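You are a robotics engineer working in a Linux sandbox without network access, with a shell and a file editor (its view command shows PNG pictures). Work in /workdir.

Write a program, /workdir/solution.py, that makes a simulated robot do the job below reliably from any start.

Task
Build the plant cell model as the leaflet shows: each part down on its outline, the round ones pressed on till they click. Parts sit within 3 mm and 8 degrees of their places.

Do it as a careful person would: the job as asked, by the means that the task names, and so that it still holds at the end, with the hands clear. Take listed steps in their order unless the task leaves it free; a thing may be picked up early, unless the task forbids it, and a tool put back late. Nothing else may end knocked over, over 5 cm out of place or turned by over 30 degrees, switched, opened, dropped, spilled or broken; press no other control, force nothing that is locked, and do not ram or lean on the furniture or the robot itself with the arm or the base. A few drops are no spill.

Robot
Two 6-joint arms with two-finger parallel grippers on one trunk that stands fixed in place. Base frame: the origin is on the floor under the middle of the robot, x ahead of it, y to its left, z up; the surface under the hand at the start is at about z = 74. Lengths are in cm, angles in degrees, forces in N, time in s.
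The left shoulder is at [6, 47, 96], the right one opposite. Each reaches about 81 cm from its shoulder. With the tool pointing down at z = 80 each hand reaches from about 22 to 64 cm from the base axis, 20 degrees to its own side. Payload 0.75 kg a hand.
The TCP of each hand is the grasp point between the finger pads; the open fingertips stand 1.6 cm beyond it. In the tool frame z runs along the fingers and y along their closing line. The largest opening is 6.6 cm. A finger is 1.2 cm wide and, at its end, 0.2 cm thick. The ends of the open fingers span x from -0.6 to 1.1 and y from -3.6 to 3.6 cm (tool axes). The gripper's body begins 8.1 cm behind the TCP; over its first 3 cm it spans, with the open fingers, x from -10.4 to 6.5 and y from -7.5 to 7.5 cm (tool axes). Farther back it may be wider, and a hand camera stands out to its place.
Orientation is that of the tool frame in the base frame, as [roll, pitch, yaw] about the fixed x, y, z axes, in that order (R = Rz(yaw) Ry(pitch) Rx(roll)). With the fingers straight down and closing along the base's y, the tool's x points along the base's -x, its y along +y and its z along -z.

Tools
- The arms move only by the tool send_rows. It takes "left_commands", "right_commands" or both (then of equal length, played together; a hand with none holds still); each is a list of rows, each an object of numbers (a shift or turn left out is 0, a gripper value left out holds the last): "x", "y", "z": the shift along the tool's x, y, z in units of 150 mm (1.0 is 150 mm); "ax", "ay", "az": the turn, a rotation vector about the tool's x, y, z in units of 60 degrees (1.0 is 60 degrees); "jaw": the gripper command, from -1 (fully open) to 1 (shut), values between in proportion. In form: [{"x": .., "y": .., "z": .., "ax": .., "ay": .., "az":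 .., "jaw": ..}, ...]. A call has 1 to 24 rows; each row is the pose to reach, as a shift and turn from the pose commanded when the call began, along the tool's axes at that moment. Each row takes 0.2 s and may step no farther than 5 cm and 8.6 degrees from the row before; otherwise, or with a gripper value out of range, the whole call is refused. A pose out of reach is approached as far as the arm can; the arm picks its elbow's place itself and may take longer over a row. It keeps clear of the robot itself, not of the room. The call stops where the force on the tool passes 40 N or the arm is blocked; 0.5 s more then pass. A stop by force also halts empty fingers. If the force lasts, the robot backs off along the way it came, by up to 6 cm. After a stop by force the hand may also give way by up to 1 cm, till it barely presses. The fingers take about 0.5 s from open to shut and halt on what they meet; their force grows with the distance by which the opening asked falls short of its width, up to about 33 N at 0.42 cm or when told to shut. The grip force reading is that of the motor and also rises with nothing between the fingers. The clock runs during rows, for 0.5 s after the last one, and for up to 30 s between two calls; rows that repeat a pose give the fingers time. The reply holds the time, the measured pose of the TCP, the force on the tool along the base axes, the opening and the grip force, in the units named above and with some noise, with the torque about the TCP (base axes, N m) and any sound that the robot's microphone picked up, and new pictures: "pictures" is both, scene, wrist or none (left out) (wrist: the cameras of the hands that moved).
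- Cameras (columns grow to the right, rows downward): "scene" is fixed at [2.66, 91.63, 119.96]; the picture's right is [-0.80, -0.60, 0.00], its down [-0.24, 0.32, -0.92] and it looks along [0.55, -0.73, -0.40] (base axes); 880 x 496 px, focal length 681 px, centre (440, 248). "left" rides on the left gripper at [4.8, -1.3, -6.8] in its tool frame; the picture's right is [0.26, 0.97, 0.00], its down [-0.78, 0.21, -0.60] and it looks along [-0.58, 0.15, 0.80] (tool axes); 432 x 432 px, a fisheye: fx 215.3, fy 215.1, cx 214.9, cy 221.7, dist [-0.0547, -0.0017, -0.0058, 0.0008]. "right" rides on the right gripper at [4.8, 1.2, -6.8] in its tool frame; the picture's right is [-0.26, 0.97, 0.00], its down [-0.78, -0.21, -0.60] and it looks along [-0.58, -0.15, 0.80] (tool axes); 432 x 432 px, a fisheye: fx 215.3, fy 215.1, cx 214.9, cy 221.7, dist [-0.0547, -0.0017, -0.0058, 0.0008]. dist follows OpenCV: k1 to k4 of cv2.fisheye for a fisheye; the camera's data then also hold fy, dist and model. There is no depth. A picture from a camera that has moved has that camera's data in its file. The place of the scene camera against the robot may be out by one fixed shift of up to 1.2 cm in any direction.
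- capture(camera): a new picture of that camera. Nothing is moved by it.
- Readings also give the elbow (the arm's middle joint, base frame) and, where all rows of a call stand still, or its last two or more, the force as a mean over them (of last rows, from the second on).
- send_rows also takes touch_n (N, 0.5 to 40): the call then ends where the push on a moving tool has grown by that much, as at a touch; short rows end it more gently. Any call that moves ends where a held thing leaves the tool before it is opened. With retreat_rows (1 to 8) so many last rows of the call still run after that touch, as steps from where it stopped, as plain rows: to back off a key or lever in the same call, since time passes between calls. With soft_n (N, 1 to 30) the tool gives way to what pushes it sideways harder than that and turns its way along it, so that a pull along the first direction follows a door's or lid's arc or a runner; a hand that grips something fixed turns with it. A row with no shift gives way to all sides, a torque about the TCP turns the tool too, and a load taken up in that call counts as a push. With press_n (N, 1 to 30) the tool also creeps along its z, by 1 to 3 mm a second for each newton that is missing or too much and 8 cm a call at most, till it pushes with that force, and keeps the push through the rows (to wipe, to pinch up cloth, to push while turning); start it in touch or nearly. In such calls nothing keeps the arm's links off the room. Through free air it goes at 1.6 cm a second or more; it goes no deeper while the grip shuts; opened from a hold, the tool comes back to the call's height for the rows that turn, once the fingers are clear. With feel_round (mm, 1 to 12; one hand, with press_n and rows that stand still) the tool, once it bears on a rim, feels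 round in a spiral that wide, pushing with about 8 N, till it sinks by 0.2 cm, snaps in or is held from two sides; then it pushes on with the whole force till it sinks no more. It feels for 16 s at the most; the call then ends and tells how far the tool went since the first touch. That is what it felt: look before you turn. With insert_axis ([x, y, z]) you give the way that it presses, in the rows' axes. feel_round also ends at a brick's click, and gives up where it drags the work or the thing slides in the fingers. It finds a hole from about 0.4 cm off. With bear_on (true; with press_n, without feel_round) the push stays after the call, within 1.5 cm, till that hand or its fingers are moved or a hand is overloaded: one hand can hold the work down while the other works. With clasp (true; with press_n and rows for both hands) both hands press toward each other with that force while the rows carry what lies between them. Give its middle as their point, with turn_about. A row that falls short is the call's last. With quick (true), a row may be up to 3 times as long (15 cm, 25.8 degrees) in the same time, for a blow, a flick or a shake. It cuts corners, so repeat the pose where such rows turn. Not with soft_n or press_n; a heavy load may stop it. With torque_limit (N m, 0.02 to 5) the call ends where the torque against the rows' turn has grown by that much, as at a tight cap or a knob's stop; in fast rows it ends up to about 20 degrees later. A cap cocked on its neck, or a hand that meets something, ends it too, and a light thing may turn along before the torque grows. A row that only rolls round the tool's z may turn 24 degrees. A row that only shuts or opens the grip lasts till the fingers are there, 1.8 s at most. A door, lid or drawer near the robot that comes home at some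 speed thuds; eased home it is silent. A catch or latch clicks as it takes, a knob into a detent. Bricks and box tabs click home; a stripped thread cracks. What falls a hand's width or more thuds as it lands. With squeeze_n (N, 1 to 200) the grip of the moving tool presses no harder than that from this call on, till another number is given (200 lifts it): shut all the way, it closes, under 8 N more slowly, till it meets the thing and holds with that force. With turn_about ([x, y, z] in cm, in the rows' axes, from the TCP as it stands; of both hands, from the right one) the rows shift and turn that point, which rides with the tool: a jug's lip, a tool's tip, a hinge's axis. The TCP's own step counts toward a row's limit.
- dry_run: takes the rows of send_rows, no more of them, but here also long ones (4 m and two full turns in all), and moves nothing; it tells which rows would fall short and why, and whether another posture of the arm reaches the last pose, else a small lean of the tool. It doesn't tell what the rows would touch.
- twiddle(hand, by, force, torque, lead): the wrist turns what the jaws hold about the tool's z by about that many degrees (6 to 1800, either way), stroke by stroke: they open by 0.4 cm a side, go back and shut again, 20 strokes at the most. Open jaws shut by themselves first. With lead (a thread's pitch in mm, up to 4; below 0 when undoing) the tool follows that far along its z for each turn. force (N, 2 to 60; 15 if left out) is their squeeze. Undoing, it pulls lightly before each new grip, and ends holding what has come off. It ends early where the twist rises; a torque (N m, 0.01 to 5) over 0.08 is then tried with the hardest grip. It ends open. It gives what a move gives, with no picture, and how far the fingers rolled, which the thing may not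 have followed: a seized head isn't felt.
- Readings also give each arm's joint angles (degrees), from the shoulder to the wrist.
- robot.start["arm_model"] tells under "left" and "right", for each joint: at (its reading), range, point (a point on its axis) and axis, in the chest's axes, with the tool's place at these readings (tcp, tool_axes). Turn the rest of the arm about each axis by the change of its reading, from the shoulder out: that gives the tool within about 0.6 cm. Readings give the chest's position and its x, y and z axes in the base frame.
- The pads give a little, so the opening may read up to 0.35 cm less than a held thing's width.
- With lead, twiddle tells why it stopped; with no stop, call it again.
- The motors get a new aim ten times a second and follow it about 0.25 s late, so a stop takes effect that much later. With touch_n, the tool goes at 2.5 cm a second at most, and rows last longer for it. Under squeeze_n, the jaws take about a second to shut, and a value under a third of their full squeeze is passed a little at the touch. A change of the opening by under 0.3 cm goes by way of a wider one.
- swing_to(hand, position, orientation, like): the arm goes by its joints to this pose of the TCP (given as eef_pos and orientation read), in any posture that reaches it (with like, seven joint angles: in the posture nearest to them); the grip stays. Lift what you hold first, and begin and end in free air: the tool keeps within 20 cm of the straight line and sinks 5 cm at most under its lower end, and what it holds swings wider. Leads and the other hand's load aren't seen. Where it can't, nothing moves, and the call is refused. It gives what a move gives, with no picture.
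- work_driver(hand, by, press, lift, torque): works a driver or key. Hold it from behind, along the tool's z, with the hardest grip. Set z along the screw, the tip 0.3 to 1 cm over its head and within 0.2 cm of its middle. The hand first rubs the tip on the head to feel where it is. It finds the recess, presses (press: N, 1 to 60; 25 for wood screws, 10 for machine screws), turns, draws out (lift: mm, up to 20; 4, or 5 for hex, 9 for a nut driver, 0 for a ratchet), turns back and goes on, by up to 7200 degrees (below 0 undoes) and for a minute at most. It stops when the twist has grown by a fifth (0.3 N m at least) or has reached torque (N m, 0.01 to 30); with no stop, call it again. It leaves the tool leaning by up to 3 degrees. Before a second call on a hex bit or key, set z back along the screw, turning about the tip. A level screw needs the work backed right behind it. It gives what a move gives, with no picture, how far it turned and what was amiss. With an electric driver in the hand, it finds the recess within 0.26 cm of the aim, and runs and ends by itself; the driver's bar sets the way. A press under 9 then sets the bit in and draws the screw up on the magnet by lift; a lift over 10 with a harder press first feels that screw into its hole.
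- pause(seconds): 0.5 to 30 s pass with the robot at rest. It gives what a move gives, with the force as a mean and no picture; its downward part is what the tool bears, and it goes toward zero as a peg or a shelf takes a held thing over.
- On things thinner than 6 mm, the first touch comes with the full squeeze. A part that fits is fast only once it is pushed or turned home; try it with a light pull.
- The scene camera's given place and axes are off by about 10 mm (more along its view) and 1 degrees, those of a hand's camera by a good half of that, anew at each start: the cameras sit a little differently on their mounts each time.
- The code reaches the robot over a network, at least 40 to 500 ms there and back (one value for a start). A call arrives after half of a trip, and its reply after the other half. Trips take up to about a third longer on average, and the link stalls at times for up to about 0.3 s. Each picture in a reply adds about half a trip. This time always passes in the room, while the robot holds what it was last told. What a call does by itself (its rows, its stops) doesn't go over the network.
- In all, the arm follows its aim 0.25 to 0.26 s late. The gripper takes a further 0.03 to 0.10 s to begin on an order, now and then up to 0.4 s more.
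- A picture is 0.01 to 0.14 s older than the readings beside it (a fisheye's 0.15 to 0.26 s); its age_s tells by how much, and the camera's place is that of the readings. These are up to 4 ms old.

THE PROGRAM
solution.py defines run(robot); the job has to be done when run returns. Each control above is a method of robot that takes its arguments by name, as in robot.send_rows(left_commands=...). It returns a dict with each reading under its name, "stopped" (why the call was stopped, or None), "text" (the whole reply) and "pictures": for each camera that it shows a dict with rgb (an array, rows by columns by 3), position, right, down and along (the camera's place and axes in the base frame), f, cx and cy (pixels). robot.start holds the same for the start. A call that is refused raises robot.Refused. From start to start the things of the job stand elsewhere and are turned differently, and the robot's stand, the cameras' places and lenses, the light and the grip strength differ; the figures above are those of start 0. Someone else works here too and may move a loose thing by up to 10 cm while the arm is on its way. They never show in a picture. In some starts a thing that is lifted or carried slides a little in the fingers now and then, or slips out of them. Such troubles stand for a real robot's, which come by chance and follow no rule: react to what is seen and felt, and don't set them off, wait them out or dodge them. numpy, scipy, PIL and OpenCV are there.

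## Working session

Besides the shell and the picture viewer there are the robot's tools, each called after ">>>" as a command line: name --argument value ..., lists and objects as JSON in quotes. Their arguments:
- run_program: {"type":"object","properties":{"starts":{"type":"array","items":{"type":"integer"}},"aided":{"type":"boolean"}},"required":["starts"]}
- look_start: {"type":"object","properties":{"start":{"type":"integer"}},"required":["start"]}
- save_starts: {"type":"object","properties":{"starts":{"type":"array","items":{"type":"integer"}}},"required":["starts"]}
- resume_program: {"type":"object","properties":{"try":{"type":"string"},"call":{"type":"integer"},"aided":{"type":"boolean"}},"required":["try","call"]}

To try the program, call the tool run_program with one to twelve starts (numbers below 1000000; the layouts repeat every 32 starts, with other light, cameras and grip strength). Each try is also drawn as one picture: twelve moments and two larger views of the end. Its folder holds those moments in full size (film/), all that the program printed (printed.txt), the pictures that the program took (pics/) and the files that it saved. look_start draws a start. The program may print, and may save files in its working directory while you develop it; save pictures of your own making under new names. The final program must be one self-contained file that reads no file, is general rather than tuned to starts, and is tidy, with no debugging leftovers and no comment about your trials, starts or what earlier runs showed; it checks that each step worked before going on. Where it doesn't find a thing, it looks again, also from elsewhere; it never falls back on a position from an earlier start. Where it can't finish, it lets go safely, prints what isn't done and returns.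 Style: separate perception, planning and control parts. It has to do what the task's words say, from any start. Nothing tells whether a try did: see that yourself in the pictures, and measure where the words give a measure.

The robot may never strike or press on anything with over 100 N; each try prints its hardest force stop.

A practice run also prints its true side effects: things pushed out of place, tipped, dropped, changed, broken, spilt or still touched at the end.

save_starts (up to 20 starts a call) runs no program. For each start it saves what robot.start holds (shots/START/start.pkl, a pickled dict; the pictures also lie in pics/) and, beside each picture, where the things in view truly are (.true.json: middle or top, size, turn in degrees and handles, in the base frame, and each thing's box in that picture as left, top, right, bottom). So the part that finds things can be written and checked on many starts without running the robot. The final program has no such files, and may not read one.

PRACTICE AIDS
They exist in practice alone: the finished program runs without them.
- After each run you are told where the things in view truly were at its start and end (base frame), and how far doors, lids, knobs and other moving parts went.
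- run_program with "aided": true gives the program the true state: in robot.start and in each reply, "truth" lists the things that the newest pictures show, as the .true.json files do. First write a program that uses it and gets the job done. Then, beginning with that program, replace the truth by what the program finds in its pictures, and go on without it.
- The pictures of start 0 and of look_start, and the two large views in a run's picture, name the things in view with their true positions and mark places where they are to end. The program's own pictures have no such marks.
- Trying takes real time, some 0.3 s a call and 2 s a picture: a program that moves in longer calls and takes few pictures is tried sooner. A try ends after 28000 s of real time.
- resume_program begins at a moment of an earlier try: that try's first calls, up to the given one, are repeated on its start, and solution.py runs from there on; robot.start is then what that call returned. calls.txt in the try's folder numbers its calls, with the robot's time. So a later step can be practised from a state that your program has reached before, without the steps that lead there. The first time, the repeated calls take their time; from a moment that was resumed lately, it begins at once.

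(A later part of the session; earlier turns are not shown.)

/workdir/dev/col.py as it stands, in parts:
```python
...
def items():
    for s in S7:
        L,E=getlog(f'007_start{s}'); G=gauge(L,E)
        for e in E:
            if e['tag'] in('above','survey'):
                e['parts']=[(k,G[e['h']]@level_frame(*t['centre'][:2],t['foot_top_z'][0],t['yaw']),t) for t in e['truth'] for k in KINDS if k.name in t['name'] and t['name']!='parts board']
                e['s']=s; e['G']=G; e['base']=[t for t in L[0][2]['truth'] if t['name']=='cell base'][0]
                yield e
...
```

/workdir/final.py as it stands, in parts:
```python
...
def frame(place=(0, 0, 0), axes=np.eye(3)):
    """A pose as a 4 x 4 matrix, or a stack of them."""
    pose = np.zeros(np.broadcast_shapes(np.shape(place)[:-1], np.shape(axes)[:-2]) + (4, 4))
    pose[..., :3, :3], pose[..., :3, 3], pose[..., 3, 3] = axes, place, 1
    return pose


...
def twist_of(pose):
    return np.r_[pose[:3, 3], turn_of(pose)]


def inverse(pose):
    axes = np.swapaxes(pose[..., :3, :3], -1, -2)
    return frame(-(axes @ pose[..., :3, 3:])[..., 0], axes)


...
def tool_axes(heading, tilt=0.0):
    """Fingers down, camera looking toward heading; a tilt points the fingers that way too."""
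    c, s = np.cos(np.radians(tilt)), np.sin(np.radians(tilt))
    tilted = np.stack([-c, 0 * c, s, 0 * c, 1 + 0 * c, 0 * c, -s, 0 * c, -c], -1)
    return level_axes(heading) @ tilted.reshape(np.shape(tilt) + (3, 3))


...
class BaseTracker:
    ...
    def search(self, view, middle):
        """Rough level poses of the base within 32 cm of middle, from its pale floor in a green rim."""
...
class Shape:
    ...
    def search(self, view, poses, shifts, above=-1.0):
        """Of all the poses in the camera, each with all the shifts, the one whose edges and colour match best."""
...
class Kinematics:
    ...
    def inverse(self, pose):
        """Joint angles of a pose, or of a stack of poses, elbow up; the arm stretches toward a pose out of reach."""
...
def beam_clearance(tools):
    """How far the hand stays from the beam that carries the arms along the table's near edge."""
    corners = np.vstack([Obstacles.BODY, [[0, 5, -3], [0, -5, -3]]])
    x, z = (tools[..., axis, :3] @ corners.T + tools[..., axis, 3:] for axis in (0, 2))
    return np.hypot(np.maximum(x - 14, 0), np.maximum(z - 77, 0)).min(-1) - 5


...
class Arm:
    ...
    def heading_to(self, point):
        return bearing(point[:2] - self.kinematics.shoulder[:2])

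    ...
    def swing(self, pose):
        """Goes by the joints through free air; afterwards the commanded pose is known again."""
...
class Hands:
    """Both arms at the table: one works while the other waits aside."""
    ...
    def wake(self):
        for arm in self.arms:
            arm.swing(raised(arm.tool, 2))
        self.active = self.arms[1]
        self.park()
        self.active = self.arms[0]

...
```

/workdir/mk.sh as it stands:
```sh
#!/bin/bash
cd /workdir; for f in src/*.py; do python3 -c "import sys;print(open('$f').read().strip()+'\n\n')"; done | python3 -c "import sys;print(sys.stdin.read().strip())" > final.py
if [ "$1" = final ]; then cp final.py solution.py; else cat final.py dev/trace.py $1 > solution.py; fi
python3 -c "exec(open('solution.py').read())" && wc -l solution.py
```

```bash
cd /workdir && for r in runs/022_*; do echo $r $(grep -o 'snap' $r/log.txt | wc -l) $(grep '!' $r/log.txt | grep -o 'pop' | wc -l); done; sed -n 103,175p runs/022_start112/log.txt | cut -c1-170; sed -n 338,385p runs/022_start113/log.txt | cut -c1-170 | grep -v 'would meet'
```

```text
runs/022_start112 15 10
runs/022_start113 8 3
runs/022_start114 7 2
runs/022_start115 8 3
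 155  292 TAKE vesicle right (28.1,-0.6,76.00 y-174 l0) h-39 t0 skew -0 gap 3.6/0.38 cost 0.0
 159  297     stand _surround [-0.25  0.32 -0.7  -0.21] 0.84 (28.2,-0.7,75.98 y-174 l0) TRUE [28.4, -0.7] z76.0 y30 l0 slot[0.06 0.01] 25
 161  300     settle [-0.11  0.02 -0.07]
 162  300     stand _surround [ 0.05 -0.05  0.08 -0.11] 0.80 (28.2,-0.6,76.07 y-174 l0) TRUE [28.4, -0.7] z76.0 y30 l0 slot[0.06 0.01] 25
 164  303     stand _close_on [ 0.19 -0.37  0.55 -0.13] 0.89 (28.0,-0.3,76.58 y-174 l0) TRUE [28.4, -0.7] z76.0 y30 l0 slot[0.06 0.01] 25
 166  306 SETBACK take the grip on the vesicle didn't hold
 166  306 TAKE vesicle right (28.0,-0.3,76.58 y-174 l0) h51 t0 skew 0 gap 3.6/0.38 cost 0.0
 171  314     stand _surround [-0.44 -0.28 -0.88  1.06] 0.75 (28.2,-0.5,75.93 y-173 l0) TRUE [28.4, -0.7] z76.0 y30 l0 slot[0.06 0.01] 25
 173  318     settle [0.05 0.07 0.02]
 174  318     stand _surround [ 0.07  0.01  0.06 -0.08] 0.83 (28.1,-0.6,76.02 y-174 l0) TRUE [28.4, -0.7] z76.0 y30 l0 slot[0.06 0.01] 25
 176  321     stand _close_on [0.02 0.   0.01 0.21] 1.00 (28.2,-0.6,76.00 y-173 l0) TRUE [28.4, -0.7] z76.0 y30 l0 slot[0.06 0.01] 25
 177  322   held [0.45 0.01 1.98] gap 1.44
 177  322 FIT 2 h-24 t1
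 178  326    ! send_rows  pop
 179  326     inhand [ 0.03  0.01  0.02  0.09 -0.12  0.  ] 0.91
 179  326     sight [-0.07  0.1   3.23  0.08  0.01  0.25] 210 0.91
 183  333     settle [-0.02  0.06  0.04]
 184  333     inhand [ 0.01 -0.    0.01  0.09 -0.06  0.  ] 0.92
 184  333     sight [ 0.21 -0.14  1.37  0.17 -0.3   0.03] 180 0.89
 184  333     hover [0.06 0.04 0.07]
 185  336     lower 1 [-0.09  0.05  0.42] [-4.1, -8.4, -1.7]
 186  338    ! send_rows  snap
 186  338     lower 0 [-0.06  0.01 -0.02] [5.4, 8.2, 4.9]
 188  341   OK 2 TRUE [28.5, -0.5] z77.4 y-46 l0 slot[-0.05 -0.18] -51
 188  341 TAKE vesicle right (28.2,-0.6,76.00 y-174 l0) h-39 t0 skew -0 gap 3.6/0.38 cost 0.0
 192  346     stand _surround [-0.23  0.31 -0.67 -0.01] 0.86 (28.2,-0.7,76.07 y-174 l0) TRUE [28.4, -0.7] z76.0 y-46 l0 slot[0.06 0.01] -51
 194  349     settle [ 0.04 -0.02  0.17]
 195  349     stand _surround [ 0.03 -0.02  0.    0.6 ] 0.84 (28.2,-0.7,76.04 y-173 l0) TRUE [28.4, -0.7] z76.0 y-46 l0 slot[0.06 0.01] -51
 197  352     stand _close_on [ 0.23 -0.39  0.57 -0.12] 0.90 (27.9,-0.3,76.61 y-174 l0) TRUE [28.4, -0.7] z76.0 y-47 l0 slot[0.06 0.01] -52
 199  355 SETBACK take the grip on the vesicle didn't hold
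 199  355 TAKE vesicle right (27.9,-0.3,76.61 y-174 l0) h51 t0 skew 0 gap 3.6/0.38 cost 0.0
 204  363     stand _surround [-0.43 -0.27 -0.91  0.77] 0.73 (28.2,-0.6,75.92 y-173 l0) TRUE [28.4, -0.7] z76.0 y-47 l0 slot[0.06 0.01] -52
 205  366     settle [ 0.02  0.03 -0.1 ]
 206  366     stand _surround [0.05 0.02 0.11 0.05] 0.78 (28.1,-0.6,76.07 y-174 l0) TRUE [28.4, -0.7] z76.0 y-47 l0 slot[0.06 0.01] -52
 208  368     stand _close_on [ 0.04 -0.    0.04  0.09] 0.92 (28.2,-0.6,76.05 y-174 l0) TRUE [28.4, -0.7] z76.0 y-48 l0 slot[0.06 0.01] -53
 209  370   held [0.32 0.03 1.79] gap 1.48
 209  370 FIT 2 h171 t0
 210  375    ! send_rows  pop
 211  375     inhand [ 0.    0.    0.01 -0.   -0.03  0.  ] 0.79
 211  375     sight [ 0.06 -0.07  3.26 -0.33 -0.29 -0.16] 279 1.00
 215  382     settle [0.06 0.12 0.26]
 216  382     inhand [ 0.01  0.01  0.01  0.02 -0.04  0.  ] 0.94
 216  382     sight [-0.18  0.33  1.56  0.42  0.15  0.04] 242 1.00
 220  388     settle [ 0.02  0.03 -0.02]
 221  388     inhand [ 0.01  0.01  0.02  0.02 -0.05  0.  ] 0.91
 221  388     sight [-0.12  0.26  1.31  0.41  0.   -0.11] 234 1.00
 221  388     hover [-0.01  0.04  0.01]
 222  390     lower 1 [ 0.   -0.03  0.29] [5.5, 10.9, 0.1]
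 223  392    ! send_rows  snap
 223  392     lower 0 [-0.02  0.02  0.03] [2.5, 5.3, 5.5]
 225  396   OK 2 TRUE [28.5, -0.5] z77.3 y71 l0 slot[-0.05 -0.18] 66
 225  396 TAKE vesicle right (28.1,-0.7,76.00 y-174 l0) h-39 t0 skew -0 gap 3.6/0.38 cost 0.0
 230  406     stand _surround [-0.16  0.27 -0.54  0.25] 0.83 (28.2,-0.7,76.07 y-173 l0) TRUE [28.4, -0.8] z76.0 y71 l0 slot[-0.03  0.12] 66
 232  410     settle [0.04 0.05 0.09]
 233  410     stand _surround [-0.01 -0.05 -0.02 -0.29] 0.83 (28.2,-0.7,76.02 y-174 l0) TRUE [28.4, -0.8] z76.0 y71 l0 slot[-0.03  0.12] 66
 235  413     stand _close_on [ 0.2  -0.37  0.59 -0.33] 0.87 (27.9,-0.3,76.61 y-174 l0) TRUE [28.4, -0.8] z76.0 y71 l0 slot[-0.03  0.12] 66
 237  416 SETBACK take the grip on the vesicle didn't hold
 237  416 TAKE vesicle right (27.9,-0.3,76.61 y-174 l0) h51 t0 skew 0 gap 3.6/0.38 cost 0.0
 242  424     stand _surround [-0.44 -0.26 -0.88 -0.78] 0.75 (28.2,-0.6,75.92 y-174 l0) TRUE [28.4, -0.8] z76.0 y71 l0 slot[0.07 0.11] 66
 244  428     settle [-0.02  0.09  0.14]
 245  428     stand _surround [0.04 0.01 0.05 0.69] 0.81 (28.2,-0.6,76.01 y-173 l0) TRUE [28.4, -0.8] z76.0 y71 l0 slot[0.07 0.11] 66
 247  431     stand _close_on [0.04 0.02 0.04 0.18] 0.92 (28.2,-0.6,76.02 y-174 l0) TRUE [28.4, -0.8] z76.0 y71 l0 slot[0.07 0.11] 66
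 248  433   held [0.47 0.01 2.07] gap 1.46
 248  433 FIT 2 h-39 t0
 249  437    ! send_rows  pop
 250  437     inhand [ 0.02  0.01  0.01  0.06 -0.12  0.  ] 0.95
 250  437     sight [-0.11  0.05  3.18  0.03 -0.15  0.09] 267 0.90
 251  440     settle [ 0.03  0.03 -0.05]
 252  440     inhand [ 0.01  0.01  0.02  0.07 -0.06  0.  ] 0.95
 252  440     sight [ 0.23 -0.17  1.26  0.25  0.01  0.14] 196 0.87
 252  440     hover [ 0.04 -0.04  0.  ]
 253  442     lower 1 [-0.06  0.03  0.17] [2.3, 5.2, -2.1]
 254  444    ! send_rows  snap
 468  893   held [ 0.09 -0.15  1.64] gap 1.69
 469  895    ! send_rows  pop, pop
 472  900 SETBACK (inject) clicks 3 filled 5
 472  900 TAKE nucleolus right (38.9,-6.8,78.20 y-88 l0) h-58 t0 skew 0 gap 3.8/0.38 cost 0.0
 474  902 SETBACK take the nucleolus wasn't seen where it was
 474  902 LOOK FOR nucleolus
 518  985 TAKE nucleolus right (39.0,-6.9,78.25 y-0 l0) h30 t0 skew 0 gap 3.8/0.38 cost 0.0
 522  990     stand _surround [ 0.05  0.01 -0.15  1.8 ] 0.98 (39.1,-6.9,78.13 y2 l0) TRUE [39.1, -6.9] z78.3 y-114 l0 slot[0.06 0.1 ] -26
 524  994     stand _close_on [ 0.04 -0.02 -0.06 -0.29] 0.89 (39.1,-6.9,78.11 y-0 l0) TRUE [39.1, -7.0] z78.3 y-114 l0 slot[0.16 0.1 ] -26
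 525  995   held [ 0.22 -0.04  2.12] gap 1.66
 525  995 FIT 13 h123 t0
 527 1000     inhand [ 0.   -0.    0.04 -0.06  0.09 -0.01] 0.96
 527 1000     sight [ 0.12  0.09  3.31 -0.24  0.13  0.08] 260 0.83
 531 1007     settle [ 0.05 -0.05  0.09]
 532 1007     inhand [-0.01 -0.01  0.06 -0.06  0.14 -0.  ] 1.00
 532 1007     sight [ 0.04 -0.2   1.45 -0.11  0.11 -0.16] 238 0.86
 536 1014     settle [0.05 0.03 0.  ]
 537 1014     inhand [-0.01 -0.01  0.04 -0.02  0.09 -0.  ] 0.89
 537 1014     sight [ 0.17 -0.19  1.34  0.03  0.14  0.2 ] 234 0.85
 537 1014     hover [ 0.02 -0.05  0.04]
 538 1017     lower 1 [-0.14  0.09  0.24] [3.6, 3.7, -0.7]
 539 1019    ! send_rows  snap, snap
 539 1019     lower 0 [ 0.05 -0.   -0.18] [-4.4, -4.6, -0.5]
 541 1022   OK 13 TRUE [39.2, -6.8] z79.7 y-21 l0 slot[-0.04  0.2 ] 67
 541 1022   ledger 5 5
 541 1022 TAKE vacuole right (37.0,-51.8,73.90 y90 l0) h-90 t0 skew 0 gap 6.6/1.35 cost 0.9
 547 1037     stand _surround [ 0.   -0.01 -0.01  0.1 ] 0.89 (36.6,-51.7,73.95 y87 l0) TRUE [36.3, -51.7] z74.0 y-94 l0
 549 1040     stand _close_on [-0.   -0.01 -0.04  0.09] 0.91 (36.6,-51.7,73.94 y87 l0) TRUE [36.3, -51.7] z74.0 y-94 l0
 550 1042   held [0.32 0.01 2.95] gap 5.1
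 550 1042 FIT 14 h92 t0
 553 1053     inhand [-0.01 -0.   -0.   -0.06  0.05 -0.05] 0.91
 553 1053     sight [ 0.   -0.05  3.28 -0.25 -0.1   0.14] 264 0.88
 557 1060     settle [ 0.05  0.   -0.07]
 558 1060     inhand [-0.    0.01 -0.01  0.    0.13  0.05] 0.90
 558 1060     sight [-0.19  0.32  1.23  0.18  0.1  -0.11] 248 0.84
 559 1062     settle [-0.    0.03  0.03]
 560 1062     inhand [-0.01  0.   -0.   -0.01  0.15  0.14] 0.91
```

```bash
cd /workdir && python3 - <<'EOF'
import pickle,numpy as np
np.set_printoptions(precision=1,suppress=True,linewidth=200)
r=pickle.load(open('runs/022_start113/rec.pkl','rb'))
for i,(n,k,o) in enumerate(r['calls'],1):
    if 470<=i<=521:
        s=[x for x in k if 'commands' in x]
        h=s[0].split('_')[0] if s else k.get('hand') or k.get('camera')
        print(i,n,h,len(k[s[0]]) if s else '',np.array(o.get(h+'_eef_pos',[0])),np.array(o.get(h+'_joint angles',[0])),[ (a[:20],str(v)[:60]) for a,v in o.items() if 'reach' in a])
EOF
cat dev/rec.py | head -40
```

```text
470 send_rows right 5 [39.2 -7.5 80.5] [ 48.6  43.3   0.   73.    3.7  64.3 106. ] []
471 send_rows right 1 [39.2 -7.5 80.5] [ 48.6  43.3   0.   73.    3.7  64.3 106. ] []
472 send_rows right 6 [39.4 -7.5 84.6] [ 48.5  39.9   0.   71.    3.6  69.6 105.8] []
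473 send_rows right 6 [39.2 -7.4 84.3] [ 48.8  40.2   0.   71.1   3.3  69.4 106.2] []
474 capture right  [0] [0] []
475 send_rows right 19 [ 29.7 -41.6  97.1] [ 10.2 -18.7   0.  126.8   3.4  72.6   9.7] []
476 send_rows left 18 [15.7 12.1 85.4] [ 74.5  13.3   0.  114.7   0.   52.5  -0.7] [('left hand out of rea', "row 14 (row 14: the arm would meet the robot's body; short b")]
477 send_rows left 7 [15.5 12.3 89.5] [ 74.6   9.3   0.  111.1   0.   61.4  -0.7] []
478 swing_to left  [15.5 12.5 90.5] [ 74.7   8.3   0.  110.3  -0.1  63.6  -0.7] []
479 send_rows left 8 [15.5 12.4 85.3] [ 74.7  13.5   0.  114.6  -0.1  53.3  -0.6] [('left hand out of rea', "row 4 (row 4: the arm would meet the robot's body; short by ")]
480 capture left  [0] [0] []
481 send_rows left 5 [15.4 12.7 86.6] [ 74.7  12.    0.  113.7  -0.1  56.8  -0.7] []
482 swing_to left  [15.4 12.7 86.6] [ 74.7  12.    0.  113.7  -0.1  56.8  -0.7] []
483 send_rows left 16 [15.  14.1 85.5] [ 74.7   8.9   0.  120.9   0.1  48.7  49.5] [('left hand out of rea', "row 12 (row 12: the arm would meet the robot's body; short b")]
484 send_rows left 7 [14.9 14.4 89.7] [ 74.7   4.2   0.  117.6   0.1  57.8  49.4] []
485 swing_to left  [14.8 14.4 90.5] [ 74.8   3.6   0.  116.5   0.   60.   49.4] []
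486 send_rows left 8 [14.9 14.4 85.4] [ 74.7   9.3   0.  120.8   0.   49.5  49.5] [('left hand out of rea', "row 4 (row 4: the arm would meet the robot's body; short by ")]
487 capture left  [0] [0] []
488 send_rows left 6 [14.9 14.6 88.3] [ 74.7   5.9   0.  118.5   0.   56.1  49.4] []
489 swing_to left  [14.9 14.6 88.3] [ 74.7   5.9   0.  118.5  -0.1  56.1  49.4] []
490 send_rows left 23 [16.1 10.3 85.4] [ 76.3  16.8   0.  109.3  -3.8  55.7 -46.8] [('left hand out of rea', "row 19 (row 19: the arm would meet the robot's body; short b")]
491 capture left  [0] [0] []
492 send_rows left 5 [15.9 10.7 87.1] [ 76.3  15.1   0.  108.2  -3.6  59.7 -47.1] []
493 swing_to left  [15.9 10.7 87.1] [ 76.3  15.1   0.  108.2  -3.6  59.7 -47.1] []
494 send_rows left 24 [30.2 41.8 96.8] [ 12.1 -18.7   0.  127.3  -0.1  70.7  11.3] []
495 send_rows left 3 [30.1 41.9 96.8] [ 12.  -18.9   0.  127.5  -0.1  70.7  11.4] []
496 send_rows right 20 [ 17.2 -31.5  85.3] [ 51.7 -12.1   0.  147.4   3.1  49.3  -1.4] [('right hand out of re', "row 16 (row 16: the arm would meet the robot's body; short b")]
497 send_rows right 7 [ 17.  -31.8  90.1] [ 51.3 -19.8   0.  142.8   3.2  62.4  -2.2] []
498 swing_to right  [ 17.  -31.7  90.2] [ 51.1 -19.8   0.  142.4   3.4  63.   -2.3] []
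499 send_rows right 7 [ 17.1 -31.6  85.4] [ 51.4 -11.9   0.  147.1   3.2  50.   -1.9] [('right hand out of re', "row 3 (row 3: the arm would meet the robot's body; short by ")]
500 capture right  [0] [0] []
501 send_rows right 4 [ 16.9 -31.9  86.2] [ 51.2 -13.4   0.  146.7   3.3  52.8  -2.2] []
502 swing_to right  [ 17.  -31.9  86.2] [ 51.1 -13.5   0.  146.7   3.3  52.8  -2.3] []
503 send_rows right 15 [ 18.6 -29.9  85.3] [ 55.3  -8.2   0.  143.5  -2.6  49.  -44.1] [('right hand out of re', "row 11 (row 11: the arm would meet the robot's body; short b")]
504 send_rows right 7 [ 18.4 -30.   89.9] [ 55.6 -15.1   0.  138.9  -2.   61.3 -44.9] []
505 swing_to right  [ 18.2 -30.2  90.2] [ 55.6 -15.5   0.  138.9  -2.   62.5 -44.9] []
506 send_rows right 7 [ 18.5 -30.3  85.5] [ 55.2  -8.3   0.  143.3  -2.6  50.4 -44. ] [('right hand out of re', "row 3 (row 3: the arm would meet the robot's body; short by ")]
507 capture right  [0] [0] []
508 send_rows right 5 [ 18.2 -30.5  87.2] [ 55.3 -11.4   0.  142.   -2.2  55.6 -44.5] []
509 swing_to right  [ 18.2 -30.5  87.2] [ 55.3 -11.4   0.  142.   -2.2  55.6 -44.5] []
510 send_rows right 21 [ 17.3 -31.4  85.6] [ 48.2 -13.4   0.  148.1   7.5  48.6  42.2] [('right hand out of re', "row 17 (row 17: the arm would meet the robot's body; short b")]
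511 send_rows right 7 [ 17.  -31.6  90.3] [ 48.2 -21.    0.  143.3   6.8  61.6  43.4] []
512 swing_to right  [ 17.  -31.6  91.3] [ 48.2 -22.2   0.  142.    6.7  64.5  43.7] []
513 send_rows right 8 [ 17.2 -31.6  85.6] [ 48.4 -13.4   0.  148.    7.1  49.   42.7] [('right hand out of re', "row 4 (row 4: the arm would meet the robot's body; short by ")]
514 capture right  [0] [0] []
515 send_rows right 4 [ 17.  -31.8  86.7] [ 48.  -15.4   0.  147.2   7.3  52.7  42.4] []
516 swing_to right  [ 17.  -31.8  86.7] [ 48.  -15.4   0.  147.2   7.3  52.7  42.4] []
517 send_rows right 19 [38.9 -7.1 85.1] [49.2 39.8  0.  70.   3.3 71.1 -1.8] []
518 capture right  [0] [0] []
519 send_rows right 8 [39.4 -7.  84.4] [48.9 40.9  0.  69.6  3.4 70.  18.7] []
520 capture right  [0] [0] []
521 send_rows right 7 [39.4 -7.2 80.3] [48.9 44.3  0.  71.5  3.4 65.2 18.5] []
from show import *
def getrec(run):
    D=pickle.load(open(f'/workdir/runs/{run}/rec.pkl','rb')); st=D['start']
    D['kin']={h:Kinematics(st['arm_model'][h],np.array(st['chest position'])) for h in ('left','right')}
    D['lens']={h:getlens(st['pictures'][h]) for h in ('left','right')}
    D['byn']={e['n']:e for e in D['views']}
    return D
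def rmodel(D,e):
    m=ArmModel(D['kin'][e['h']],e['given']); m.values=e['values']; return m
def rview(D,e):
    m=rmodel(D,e); return View(e['rgb'],D['lens'][e['h']],m.camera(e['joints']),Fingers(m.mount,e['gap']),e['base'])
def rpic(D,e,s=2,box=(60,60,372,372),g=.8,notes=True):
    v=rview(D,e); o=np.array(box[:2])
    im=big((e['rgb'][box[1]:box[3],box[0]:box[2]]/255.)**g*255,s)
    for n in e['notes'] if notes else ():
        if n[0] in('standing','held'):
            k=K[n[1]]; pose=inverse(v.pose)@n[3] if n[0]=='standing' else inverse(v.fingers.mount)@n[3]
            dots(im,v.lens.pixels(carry(pose,SHAPES[k].edges(pose)[0]))-o,s,(0,255,255),.7)
        if n[0]=='base':
            dots(im,v.lens.pixels(carry(n[1],TR.outline[::2]))-o,s,(255,0,255),.5)
    cv2.putText(im,f"{e['n']} {e['by'][0]}",(2,12),0,.45,(0,0,255),1); return im
TR=BaseTracker()
if __name__=='__main__':
    D=getrec(sys.argv[1]); ns=[int(a) for a in sys.argv[4:]]; cols=int(sys.argv[2]); s=float(sys.argv[3])
    box=tuple(map(int,os.environ.get('BOX','60,60,372,372').split(',')))
    es=[min(D['views'],key=lambda e:abs(e['n']-n)) for n in ns]
    save('r',grid([rpic(D,e,s,box,notes=not os.environ.get('RAW')) for e in es],cols))
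```

View /workdir/runs/022_start113/film.png

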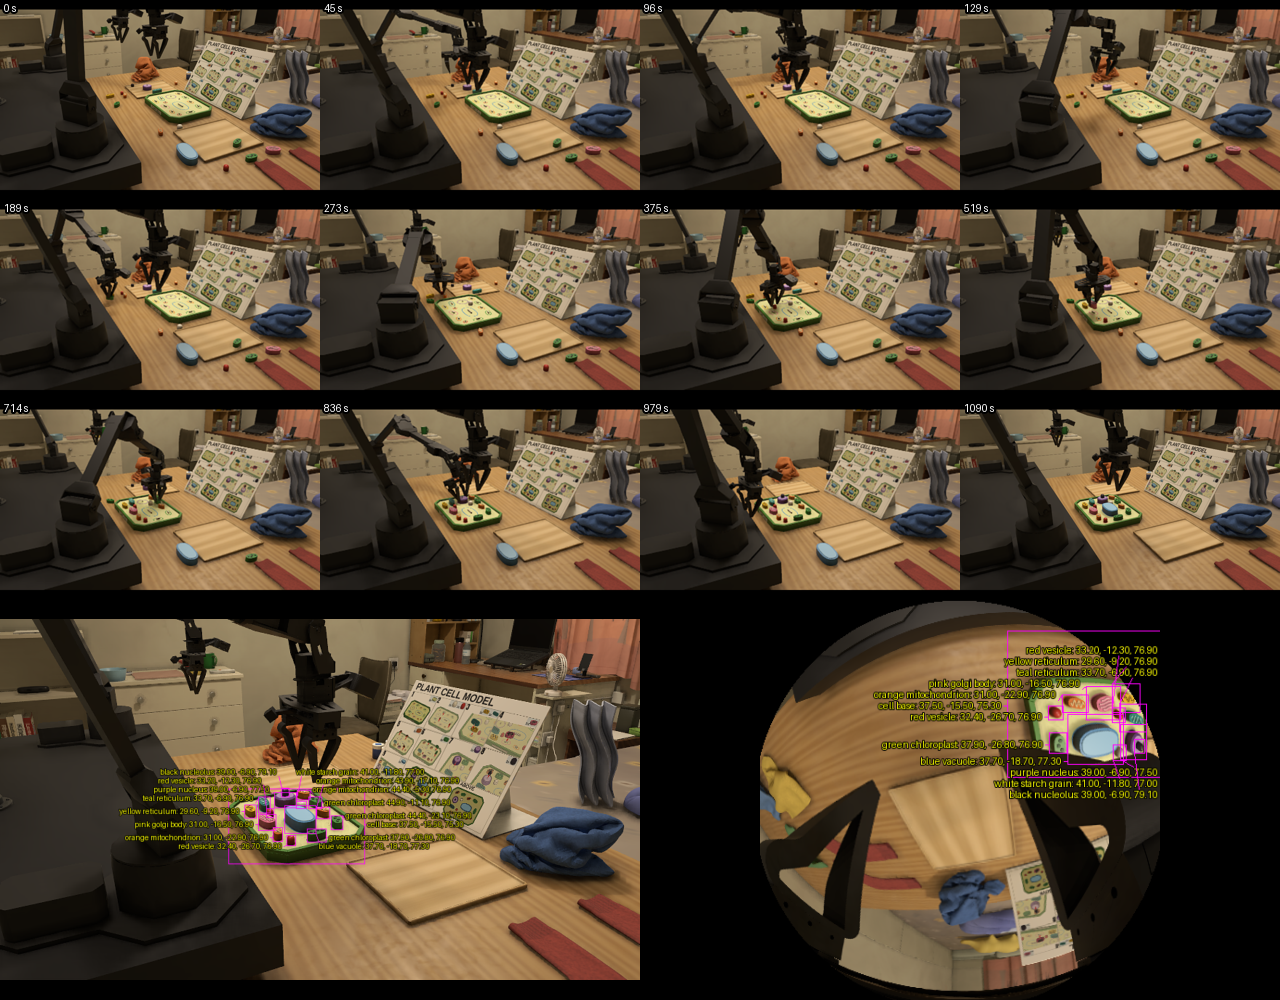

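```bash
cd /workdir && cat src/36_find.py src/38_terrain.py; grep -h "would meet" runs/*/log.txt | wc -l; grep -c "would meet" runs/*/log.txt | grep -v ':0'
```

```text
@dataclass(eq=False)
class Part:
    """A loose part, with the pose of its foot in the room and how sure that sighting is."""
    kind: Kind
    pose: np.ndarray
    sureness: float = 1.0
    failed_grips: list = field(default_factory=list)

    @property
    def middle(self):
        return carry(self.pose, (0, 0, self.kind.height / 2))

    @property
    def body(self):
        return carry(self.pose, SHAPES[self.kind].cloud)

    def among(self, parts, reach):
        """The last of some parts that is of this one's kind and within reach of it, or None."""
        near = [part for part in parts if part.kind == self.kind and apart(part.pose, self.pose) < reach]
        return near[-1] if near else None

    def bears(self, point):
        """Whether something at that point would stand on the part's plate."""
        x, y, _ = carry(inverse(self.pose), point)
        return bool(self.kind.plate) and np.hypot(x / self.kind.length, y / self.kind.width) < 0.45

    def move_to(self, pose):
        """Takes a newly seen pose, the way round that is nearest to the old one."""
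        twist_round = wrap(yaw_of(inverse(self.pose) @ pose))
        back = twist_round if self.kind.round else twist_round - wrap(twist_round, 180)
        self.pose = pose @ frame(axes=level_axes(-back))
        if lean_of(self.pose) < 3:
            self.pose = levelled(self.pose, self.pose[2, 3])

    def footprint(self, margin=0.0):
        """Points whose convex hull, seen from above, is the part grown by a margin."""
        body = self.body
        return body + margin * unit((body - self.middle) * (1, 1, 0))


def tint_miss(kind, tints):
    """How far tints are from those that a kind of part shows."""
    span = np.subtract(kind.deep, kind.pale)
    rest = tints[..., :2] - kind.pale
    rest = rest - np.clip(rest @ span / (span @ span), 0, 1)[..., None] * span
    shade = tints[..., 2] - np.clip(tints[..., 2], *kind.brightness)
    return np.sqrt(np.square(rest).sum(-1) + np.square(0.4 * shade)) / max(np.linalg.norm(kind.tint[:2]) / 0.4, 1)


def is_wood(tints):
    """Wood keeps its hue in shade and glare, which only deepen or pale it."""
    paleness = tints[..., 1]
    return ((abs(tints[..., 0] + 0.4 * paleness) < 0.085) & (paleness > -0.25) & (paleness < 0.17)
            & (tints[..., 2] > -1.0))


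def is_floor(tints):
    return (np.linalg.norm(tints[..., :2] - View.FLOOR_TINT[:2], axis=-1) < 0.13) & (tints[..., 2] > -1.0)


class PartFinder:
    """Finds the loose parts in one view: spots of their colour first, then their outline round each spot."""

    SCALE = 3.0

    def __init__(self, view, ground):
        self.view, self.base, self.ground = view, view.base, ground
        eye = view.pose[:3, 3]
        self.grid = level_grid(eye, max(1.45 * (eye[2] - TABLE_Z), 20), TABLE_Z + 1.5, self.SCALE)
        on_base = off_base(self.base, self.grid) < 0
        self.grid[on_base, 2] += FLOOR_HEIGHT
        self.tint, self.seen = view.from_above(view.tint, self.grid)

    def _blurred(self, radius):
        weight = self.seen.astype(np.float32)
        total, count = (cv2.GaussianBlur(image, (0, 0), radius * self.SCALE)
                        for image in (self.tint * weight[..., None], weight))
        return total / np.maximum(count, 1e-3)[..., None]

    def spots(self, kind, most=8):
        inner, outer = self._blurred(0.22 * kind.width), self._blurred(0.7 * kind.width + 0.5)
        contrast = ((inner - outer) @ unit(kind.tint) * (tint_miss(kind, inner) < 0.17) * self.seen).astype(np.float32)
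        size = 2 * int(kind.length * self.SCALE / 2) + 1
        peaks = contrast >= np.maximum(cv2.dilate(contrast, np.ones((size, size))), 0.12 * np.linalg.norm(kind.tint))
        return self.grid[peaks][np.argsort(-contrast[peaks])[:most]]

    def _surround(self, view, shape, pose):
        """The share of bare ground round an outline."""
        pixels = view.lens.pixels(carry(pose, shape.outline(pose, 24)[0]))
        per_cm = view.lens.focal[0] / np.linalg.norm(pose[:3, 3])
        ring = pixels + unit(pixels - pixels.mean(0)) * per_cm * np.array([0.6, 1.0])[:, None, None]
        tints = sample(view.tint, ring)[view.is_clear(ring)]
        near_base = off_base(self.base, (view.pose @ pose)[:3, 3]) < 1
        return (is_wood(tints) | (is_floor(tints) & near_base)).sum() / max(len(tints), 12)

    def examine(self, kind, spot):
        """The part of that kind that fits round a spot, or None."""
        view, shape = self.view.toward(spot), SHAPES[kind]
        foot = np.r_[(spot + 0.7 * unit(spot - view.pose[:3, 3]))[:2], self.ground(spot)]
        poses = inverse(view.pose) @ frame(foot, level_axes(np.arange(0, 1 if kind.round else 180, 12)))
        step = max(0.17, 2 * np.linalg.norm(poses[0, :3, 3]) / view.lens.focal[0])
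        rough, score = shape.search(view, poses, lattice(1.3 + 0.1 * kind.length, step, view.pose[:2, :3]))
        if score < 0.3:
            return None
        fit = shape.fit(view, rough, (0.6, 0.6, 0.35, 0.3, 0.3, 8))
        tints = shape.tints(view, fit.pose)
        if len(tints) < 40:
            return None
        misses = {other: tint_miss(other, tints.mean(0)) for other in KINDS}
        colour = np.exp(-np.square(misses[kind] / 0.15)) * (misses[kind] < min(misses.values()) + 0.04)
        near = np.interp(np.linalg.norm(fit.pose[:3, 3]), (14, 17), (0.85, 0))
        alone = np.interp(self._surround(view, shape, fit.pose), (0.3, 0.75), (near, 1))
        return Part(kind, view.pose @ fit.pose, fit.support * colour * alone)

    def find(self, kinds, expected):
        """The parts of some kinds that the view shows, also looked for where some are expected."""
        spots = [(kind, spot) for kind in kinds for spot in self.spots(kind)]
        spots += [(part.kind, part.middle) for part in expected
                  if all(kind != part.kind or np.linalg.norm((spot - part.middle)[:2]) > 1 for kind, spot in spots)]
        parts = [self.examine(kind, spot) for kind, spot in spots]
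        return distinct([part for part in parts if part and part.sureness >= 0.3])


def shows(view, part):
    """Whether a part would be in plain sight."""
    near = apart(part.pose, view.pose) < 1.2 * (view.pose[2, 3] - TABLE_Z)
    return near and view.toward(part.middle).is_clear(view.pixels(part.body[::8])).mean() > 0.85


def distinct(parts):
    """The surest of the sightings at each place."""
    kept = []
    for part in sorted(parts, key=lambda part: -part.sureness):
        if all(np.linalg.norm((part.middle - other.middle)[:2]) > 0.5 * (part.kind.width + other.kind.width)
               for other in kept):
            kept.append(part)
    return kept


def slid_in_sight(pose, camera, height):
    """A pose moved to another height along the line in which a camera sees it."""
    sight = raised(pose, 1)[:3, 3] - camera[:3, 3]
    return shifted(pose, sight * (height - pose[2, 3]) / sight[2])


def drawn_to_height(pose, camera, height):
    """A sighting moved part of the way to a height, along the line of sight, in which it is least sure."""
    sight = unit(raised(pose, 1)[:3, 3] - camera[:3, 3])
    return shifted(pose, sight * sight[2] * np.clip(height - pose[2, 3], -0.35, 0.35) / (sight[2] ** 2 + 0.6))


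def standing_level(seen, mapped):
    """The likeliest level for a part to stand on, from its height as seen and the map's."""
    levels = np.array([TABLE_Z, TABLE_Z + Terrain.TRAY_FLOOR, max(mapped, TABLE_Z + Terrain.TRAY_FLOOR)])
    return levels[abs(levels - 0.6 * seen - 0.4 * mapped).argmin()]


def refit_standing(view, kind, guess, ground, reach, yaws=(0,)):
    """The pose in the room, and the support, of a part that stands within reach of a guess, at about a height."""
    view, shape, into_camera = view.toward(guess[:3, 3]), SHAPES[kind], inverse(view.pose)
    shifts, results = lattice(reach, 0.12, guess[:3, :2].T @ view.pose[:3, :3]), []
    for rise in (-0.25, 0, 0.25, 0.5):
        seen = into_camera @ slid_in_sight(guess, view.pose, ground + rise)
        turned = seen @ frame(axes=level_axes((0,) if kind.round else yaws))
        for near in (shifts, shifts[np.linalg.norm(shifts, axis=1) < 0.3]):
            rough, score = shape.search(view, turned, near)
            fit = shape.fit(view, rough, (0.4, 0.4, 0.15, 0.3, 0.3, 6))
            pose = view.pose @ fit.pose
            surprise = 0.4 * (pose[2, 3] - ground - 0.1) ** 2 + 0.1 * apart(pose, view.pose @ seen) ** 2
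            results.append((fit.support + 0.3 * score - surprise, pose, fit.support))
    return max(results, key=lambda result: result[0])[1:]


def refit_held(view, kind, held):
    """The pose in the tool, and the support, of a held part that may have slid, swung or turned square in the grip."""
    shape, from_tool, pivot = SHAPES[kind], inverse(view.fingers.mount), frame(GRIP_POINT)
    above, skew = -1.0 if kind.dome else 0.5, 0 if kind.round else wrap(heading_of(inverse(held)), 90)

    def moved(step):
        return pivot @ twist(step) @ inverse(pivot) @ held

    def play(shift, swing, roll):
        steps = np.diag([shift, 0.03 + 0.003 * abs(skew), shift, roll, swing, 0])[:5]
        return np.array([twist_of(inverse(held) @ moved(step)) for step in steps]
                        + [(0, 0, 0, 0, 0, roll + 0.2 + 0.2 * abs(skew))])

    fit = shape.fit(view, from_tool @ held, play(0.07, 0.6, 0.3), above)
    for swings, enough in (((0, -5, 5, -10, 10), 0.76), ((-16, 16, -22, 22, -28, 28, -34, 34), 0.83)):
        if fit.support < 0.75:
            swung = [from_tool @ moved((0, 0, 0, 0, swing, 0)) @ frame(axes=level_axes(yaw))
                     for swing in swings for yaw in np.linspace(0, skew, int(abs(skew) / 4) + 1)]
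            rough, _ = shape.search(view, swung, lattice(1.0, 0.1, from_tool[:3, [0, 2]].T), above)
            slid = shape.fit(view, rough, play(0.2, 2, 1.5), above)
            fit = slid if slid.support > max(fit.support + 0.15, enough) else fit
    return view.fingers.mount @ fit.pose, fit.support


def seat_support(view, kind, seat):
    """From 0 to 1: how plainly a view shows a part right at a pose in the room."""
    shape = SHAPES[kind]
    fit = shape.fit(view, inverse(view.pose) @ seat, (0.05, 0.05, 0.03, 0.2, 0.2, 1), above=0.6)
    tints = shape.tints(view, fit.pose)
    return fit.support * (is_floor(tints).sum() < 0.5 * len(tints) or kind is STARCH)
# ======================================================================
# Perception: the table
# ======================================================================

class Terrain:
    """A map of the table from above, without the kit: its heights, and where a part could be set down."""

    SCALE = 4.0
    CORNER = np.array([10.0, -80.0])
    SIZE = (85, 160)
    TRAY_HALF = np.array([12.5, 10.5, 0.0])
    TRAY_FLOOR, TRAY_RIM, TRAY_RIM_WIDTH = 0.6, 1.0, 0.8
    CLUTTER_SLOPE = 2.5

    def __init__(self, views, parts):
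        x, y = (corner + np.arange(size * self.SCALE) / self.SCALE for corner, size in zip(self.CORNER, self.SIZE))
        self.points = np.stack(np.broadcast_arrays(x[:, None], y[None], TABLE_Z + 0.7), -1)
        seen, wood, paleness = np.sum([self._survey(view) for view in views], axis=0, dtype=np.float32)
        loose, spanned = np.zeros((2, *seen.shape), np.float32)
        for part in parts:
            self.paint(loose, part.footprint(1.2), 1)
        self.paint(spanned, np.vstack([base_corners(views[-1].base)] + [part.footprint(3.0) for part in parts]), 1)
        beside_base = np.min([off_base(view.base, self.points) for view in views], axis=0)
        clutter = np.uint8((wood < 0.4 * seen) & (loose == 0) & (beside_base > 1.5))
        for operation, size in ((cv2.MORPH_OPEN, 5), (cv2.MORPH_CLOSE, 13)):
            clutter = cv2.morphologyEx(clutter, operation, np.ones((size, size)))
        self.heights = TABLE_Z + self.CLUTTER_SLOPE * self.depth_within(clutter)
        self.level = (spanned > 0) & (seen > 0) & (clutter == 0)
        paleness = np.where((wood > 0) & (clutter == 0) & (beside_base > 0), paleness / np.maximum(wood, 1), -0.05)
        for tray in self._trays(np.float32(paleness), 1 - loose, spanned):
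            outside = self._off_tray(tray, self.points)
            rim = (outside < 0) & (outside > -self.TRAY_RIM_WIDTH)
            self.heights[outside < 0] = TABLE_Z + np.where(rim, self.TRAY_RIM, self.TRAY_FLOOR)[outside < 0]
            self.level &= ~rim

    def _survey(self, view):
        """Which cells a view shows, which of them are wood, and how pale that wood is."""
        eye = view.pose[:3, 3]
        tint, seen = view.from_above(view.tint, self.points)
        seen &= np.linalg.norm(self.points[..., :2] - eye[:2], axis=-1) < 1.5 * (eye[2] - TABLE_Z)
        seen = cv2.erode(np.uint8(seen), np.ones((5, 5))) > 0
        tint = cv2.GaussianBlur(tint, (0, 0), 1.0)
        wood = seen & is_wood(tint)
        return seen, wood, wood * np.clip(tint @ (-1, 1, 0.15), -0.12, 0.15)

    def _off_tray(self, tray, points):
        return (abs(carry(inverse(tray), points)) - self.TRAY_HALF)[..., :2].max(-1)

    def _trays(self, paleness, valid, area):
        """The poses of the wooden trays, which are paler than the table, with their middles in an area."""
        patch = level_grid((0, 0), 18, 0, self.SCALE).transpose(1, 0, 2)
        yaws, contrasts = np.arange(-90, 90, 5), []
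        for yaw in yaws:
            outside = self._off_tray(level_frame(0, 0, 0, yaw), patch)
            inner, outer = (cv2.filter2D(paleness * valid, -1, band) / (cv2.filter2D(valid, -1, band) + 1)
                            for band in (np.float32(abs(outside - half) < abs(half)) for half in (-1.5, 0.6)))
            contrasts.append((inner - outer) * area)
        contrasts, trays = np.array(contrasts), []
        while contrasts.max() > 0.07:
            index, row, column = np.unravel_index(contrasts.argmax(), contrasts.shape)
            trays.append(level_frame(*self.points[row, column], yaws[index]))
            contrasts[:, np.linalg.norm(self.points - trays[-1][:3, 3], axis=-1) < 26] = 0
        return trays

    def depth_within(self, mask):
        return cv2.distanceTransform(np.uint8(mask), cv2.DIST_L2, 5) / self.SCALE

    def paint(self, image, points, value):
        """Raises a map to a value within the convex hull of points."""
        cells = np.round((points[:, 1::-1] - self.CORNER[::-1]) * self.SCALE * 16).astype(np.int32)
        layer = cv2.fillConvexPoly(np.zeros_like(image), cv2.convexHull(cells), float(value), shift=4)
        np.maximum(image, layer, out=image)

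    def at(self, image, points):
        cells = np.round((points[..., :2] - self.CORNER) * self.SCALE).astype(int)
        return image[np.clip(cells[..., 0], 0, image.shape[0] - 1), np.clip(cells[..., 1], 0, image.shape[1] - 1)]
85
runs/015_start47/log.txt:1
runs/019_start102/log.txt:1
runs/019_start103/log.txt:4
runs/019_start109/log.txt:4
runs/019_start111/log.txt:64
runs/022_start113/log.txt:11
```

```bash
cd /workdir && cat > dev/guard.py <<'EOF'
# development only: maps the self-collision guard with dry runs
import re
def run(robot):
    hands=Hands(robot); hands.wake(); arm=hands.arms[0]; out=[]
    arm.swing(frame((32,-20,96),tool_axes(30)))
    first=True
    for y in (-5,-22,-32,-47,-60):
      for x in (12,15,17,19,21,23,25):
        for sw,tilt in ((0,0),(90,0),(-90,0),(0,-20),(0,20)):
            h=arm.heading_to(np.array([x,y,0]))+sw
            zs=np.r_[96,np.linspace(92,75.5,23)]
            poses=[frame((x,y,z),tool_axes(h,tilt)) for z in zs]
            rows=[{k:float(v/s) for (k,s),v in zip(arm.ROW_UNITS.items(),twist_of(inverse(arm.aim)@p))} for p in poses]
            try: r=robot.dry_run(right_commands=rows)
            except robot.Refused as e: print('refused',e); continue
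            if first: print(r['text'][:1500]); first=False
            out.append((x,y,h,tilt,zs,r['text']))
    pickle.dump(out,open('guard.pkl','wb'))
EOF
./mk.sh dev/guard.py
```

```text
2543 solution.py
```

>>> run_program --starts '[113]' --aided true

```text
start 113: the program ran to its end; ended at 50 s after 179 calls; force stops 0; side effects: none; picture: runs/023_start113/film.png
truly, at the start (base frame, cm): cell base middle [52.7, -15.5, 75.3], turned -88.0 degrees; blue vacuole middle [36.3, -51.7, 75.3], turned -94.0 degrees; green chloroplast middle [53.7, -61.9, 74.9], turned 177.0 degrees; green chloroplast middle [27.8, -2.0, 74.9], turned 50.0 degrees; green chloroplast middle [55.0, -53.9, 75.5], turned 23.0 degrees; orange mitochondrion middle [68.8, 14.5, 74.9], turned 65.0 degrees; orange mitochondrion middle [35.1, -34.8, 74.9], turned 73.0 degrees; orange mitochondrion middle [34.9, 7.5, 74.9], turned 70.0 degrees; pink golgi body middle [63.0, -61.9, 74.9], turned -24.0 degrees; teal reticulum middle [52.1, 5.1, 75.5], turned 7.0 degrees; yellow reticulum middle [27.9, 10.6, 74.9], turned -169.0 degrees; purple nucleus middle [49.4, 12.5, 76.0], turned 43.0 degrees; red vesicle middle [34.7, 12.2, 74.9], turned 140.0 degrees; red vesicle middle [43.4, -62.4, 74.9], turned -54.0 degrees; white starch grain middle [43.5, -34.6, 75.0], turned 80.0 degrees; black nucleolus middle [43.6, 20.5, 75.4], turned 5.0 degrees
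truly, at the end (base frame, cm): cell base middle [52.7, -15.5, 75.3], turned -88.0 degrees; blue vacuole middle [36.3, -51.7, 75.3], turned -94.0 degrees; green chloroplast middle [53.7, -61.9, 74.9], turned 177.0 degrees; green chloroplast middle [27.8, -2.0, 74.9], turned 50.0 degrees; green chloroplast middle [55.0, -53.9, 75.5], turned 23.0 degrees; orange mitochondrion middle [68.8, 14.5, 74.9], turned 65.0 degrees; orange mitochondrion middle [35.1, -34.8, 74.9], turned 73.0 degrees; orange mitochondrion middle [34.9, 7.5, 74.9], turned 70.0 degrees; pink golgi body middle [63.0, -61.9, 74.9], turned -24.0 degrees; teal reticulum middle [52.1, 5.1, 75.5], turned 7.0 degrees; yellow reticulum middle [27.9, 10.6, 74.9], turned -169.0 degrees; purple nucleus middle [49.4, 12.5, 76.0], turned 43.0 degrees; red vesicle middle [34.7, 12.2, 74.9], turned 140.0 degrees; red vesicle middle [43.4, -62.4, 74.9], turned -54.0 degrees; white starch grain middle [43.5, -34.6, 75.0], turned 80.0 degrees; black nucleolus middle [43.6, 20.5, 75.4], turned 5.0 degrees
right hand would fall short: row 12, 13, 14, 15, 16, 17, 18, 19, 20, 21, 22, 23, 24 (row 12: the arm would meet the robot's body; short by 0.8 cm and 0.0 degrees; no clear posture reaches the last pose from here)
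```

```bash
cd /workdir && python3 - <<'EOF'
import pickle,re,numpy as np
exec(open('final.py').read())
o=pickle.load(open('runs/023_start113/guard.pkl','rb'))
cur=None
for x,y,h,t,zs,txt in o:
    m=re.search(r'\(row (\d+): ([^;]*)',txt)
    if (x,y)!=cur: print(); print(f'y{y:4d} x{x:3d}',end=' '); cur=(x,y)
    T=frame(np.c_[np.full(24,x),np.full(24,y),zs],tool_axes(h,t)); c=beam_clearance(T); zb=zs[np.argmax(c<0)] if (c<0).any() else 0
    s='   -   ' if not m else f"{zs[int(m[1])-1]:5.1f}{'B' if 'body' in m[2] else 'r'} "
    print(f'| {s}({zb:4.1f})',end='')
EOF
```

```text
y  -5 x 12 |  84.5B (78.5)|  84.5B (78.5)|  84.5B (78.5)|  84.5B (78.5)|  84.5B (78.5)
y  -5 x 15 |  84.5B (78.5)|  84.5B (78.5)|  84.5B (78.5)|  84.5B (78.5)|  84.5B (78.5)
y  -5 x 17 |  84.5B (78.5)|  84.5B (78.5)|  84.5B (78.5)|  84.5B (78.5)|  84.5B (78.5)
y  -5 x 19 |  84.5B (78.5)|  84.5B (77.0)|  84.5B (77.0)|  84.5B (78.5)|  84.5B (78.5)
y  -5 x 21 |  84.5B (77.8)|  80.8B ( 0.0)|  80.8B ( 0.0)|  84.5B (77.8)|  84.5B (78.5)
y  -5 x 23 |  80.8B (76.2)|    -   ( 0.0)|    -   ( 0.0)|  80.0B (75.5)|  81.5B (77.0)
y  -5 x 25 |  75.5B ( 0.0)|    -   ( 0.0)|    -   ( 0.0)|    -   ( 0.0)|  77.8B (76.2)
y -22 x 12 |  84.5B (78.5)|  84.5B (78.5)|  84.5B (78.5)|  84.5B (78.5)|  84.5B (78.5)
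y -22 x 15 |  84.5B (78.5)|  84.5B (78.5)|  84.5B (78.5)|  84.5B (78.5)|  84.5B (78.5)
y -22 x 17 |  84.5B (78.5)|  84.5B (78.5)|  84.5B (78.5)|  84.5B (78.5)|  84.5B (78.5)
y -22 x 19 |  84.5B (78.5)|  84.5B (77.8)|  84.5B (77.8)|  84.5B (78.5)|  84.5B (78.5)
y -22 x 21 |  84.5B (77.8)|  82.2B (76.2)|  82.2B (76.2)|  84.5B (77.8)|  84.5B (78.5)
y -22 x 23 |  80.8B ( 0.0)|  78.5B ( 0.0)|  78.5B ( 0.0)|  78.5B ( 0.0)|  81.5B (76.2)
y -22 x 25 |    -   ( 0.0)|    -   ( 0.0)|    -   ( 0.0)|    -   ( 0.0)|  79.2B (76.2)
y -32 x 12 |  84.5B (78.5)|  84.5B (78.5)|  84.5B (78.5)|  84.5B (78.5)|  86.0B (78.5)
y -32 x 15 |  84.5B (78.5)|  84.5B (78.5)|  84.5B (78.5)|  84.5B (78.5)|  84.5B (78.5)
y -32 x 17 |  84.5B (78.5)|  84.5B (78.5)|  84.5B (78.5)|  84.5B (78.5)|  84.5B (78.5)
y -32 x 19 |  84.5B (78.5)|  84.5B (78.5)|  84.5B (78.5)|  84.5B (78.5)|  84.5B (78.5)
y -32 x 21 |  83.8B (77.0)|  83.0B (77.0)|  83.8B (77.0)|  84.5B (76.2)|  83.8B (77.8)
y -32 x 23 |  79.2B ( 0.0)|  80.0B ( 0.0)|  80.0B ( 0.0)|    -   ( 0.0)|  80.8B (76.2)
y -32 x 25 |    -   ( 0.0)|    -   ( 0.0)|    -   ( 0.0)|    -   ( 0.0)|  77.8B (76.2)
y -47 x 12 |  96.0B (78.5)|  96.0B (78.5)|  96.0B (78.5)|  96.0B (78.5)|  96.0B (78.5)
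y -47 x 15 |  92.0B (78.5)|  96.0B (78.5)|  96.0B (78.5)|  92.0B (78.5)|  92.0B (78.5)
y -47 x 17 |  90.5B (77.8)|  92.0B (78.5)|  92.0B (78.5)|  90.5B (77.0)|  91.2B (78.5)
y -47 x 19 |  84.5B (75.5)|  91.2B (78.5)|  90.5B (78.5)|  84.5B ( 0.0)|  89.8B (77.8)
y -47 x 21 |  82.2B ( 0.0)|  87.5B (78.5)|  87.5B (78.5)|    -   ( 0.0)|  88.2B (77.8)
y -47 x 23 |  78.5B ( 0.0)|  82.2B (76.2)|  82.2B (76.2)|    -   ( 0.0)|  84.5B (77.0)
y -47 x 25 |    -   ( 0.0)|  75.5B ( 0.0)|  75.5B ( 0.0)|    -   ( 0.0)|  82.2B (76.2)
y -60 x 12 |  84.5B (78.5)|  88.2B (78.5)|  96.0r (78.5)|  84.5B (78.5)|  89.0B (78.5)
y -60 x 15 |  84.5B (78.5)|  86.0B (78.5)|  86.0B (78.5)|  84.5B (78.5)|  86.8B (78.5)
y -60 x 17 |  80.8B (78.5)|  84.5B (78.5)|  84.5B (78.5)|    -   (78.5)|  86.0B (78.5)
y -60 x 19 |  76.2B (78.5)|  84.5B (78.5)|  84.5B (78.5)|    -   (78.5)|  84.5B (78.5)
y -60 x 21 |  76.2B (77.0)|  84.5B (77.8)|  83.8B (77.8)|    -   (76.2)|  83.0B (77.8)
y -60 x 23 |    -   ( 0.0)|  80.0B ( 0.0)|  80.0B ( 0.0)|    -   ( 0.0)|  78.5B (76.2)
y -60 x 25 |    -   ( 0.0)|    -   ( 0.0)|    -   ( 0.0)|    -   ( 0.0)|    -   (76.2)
```

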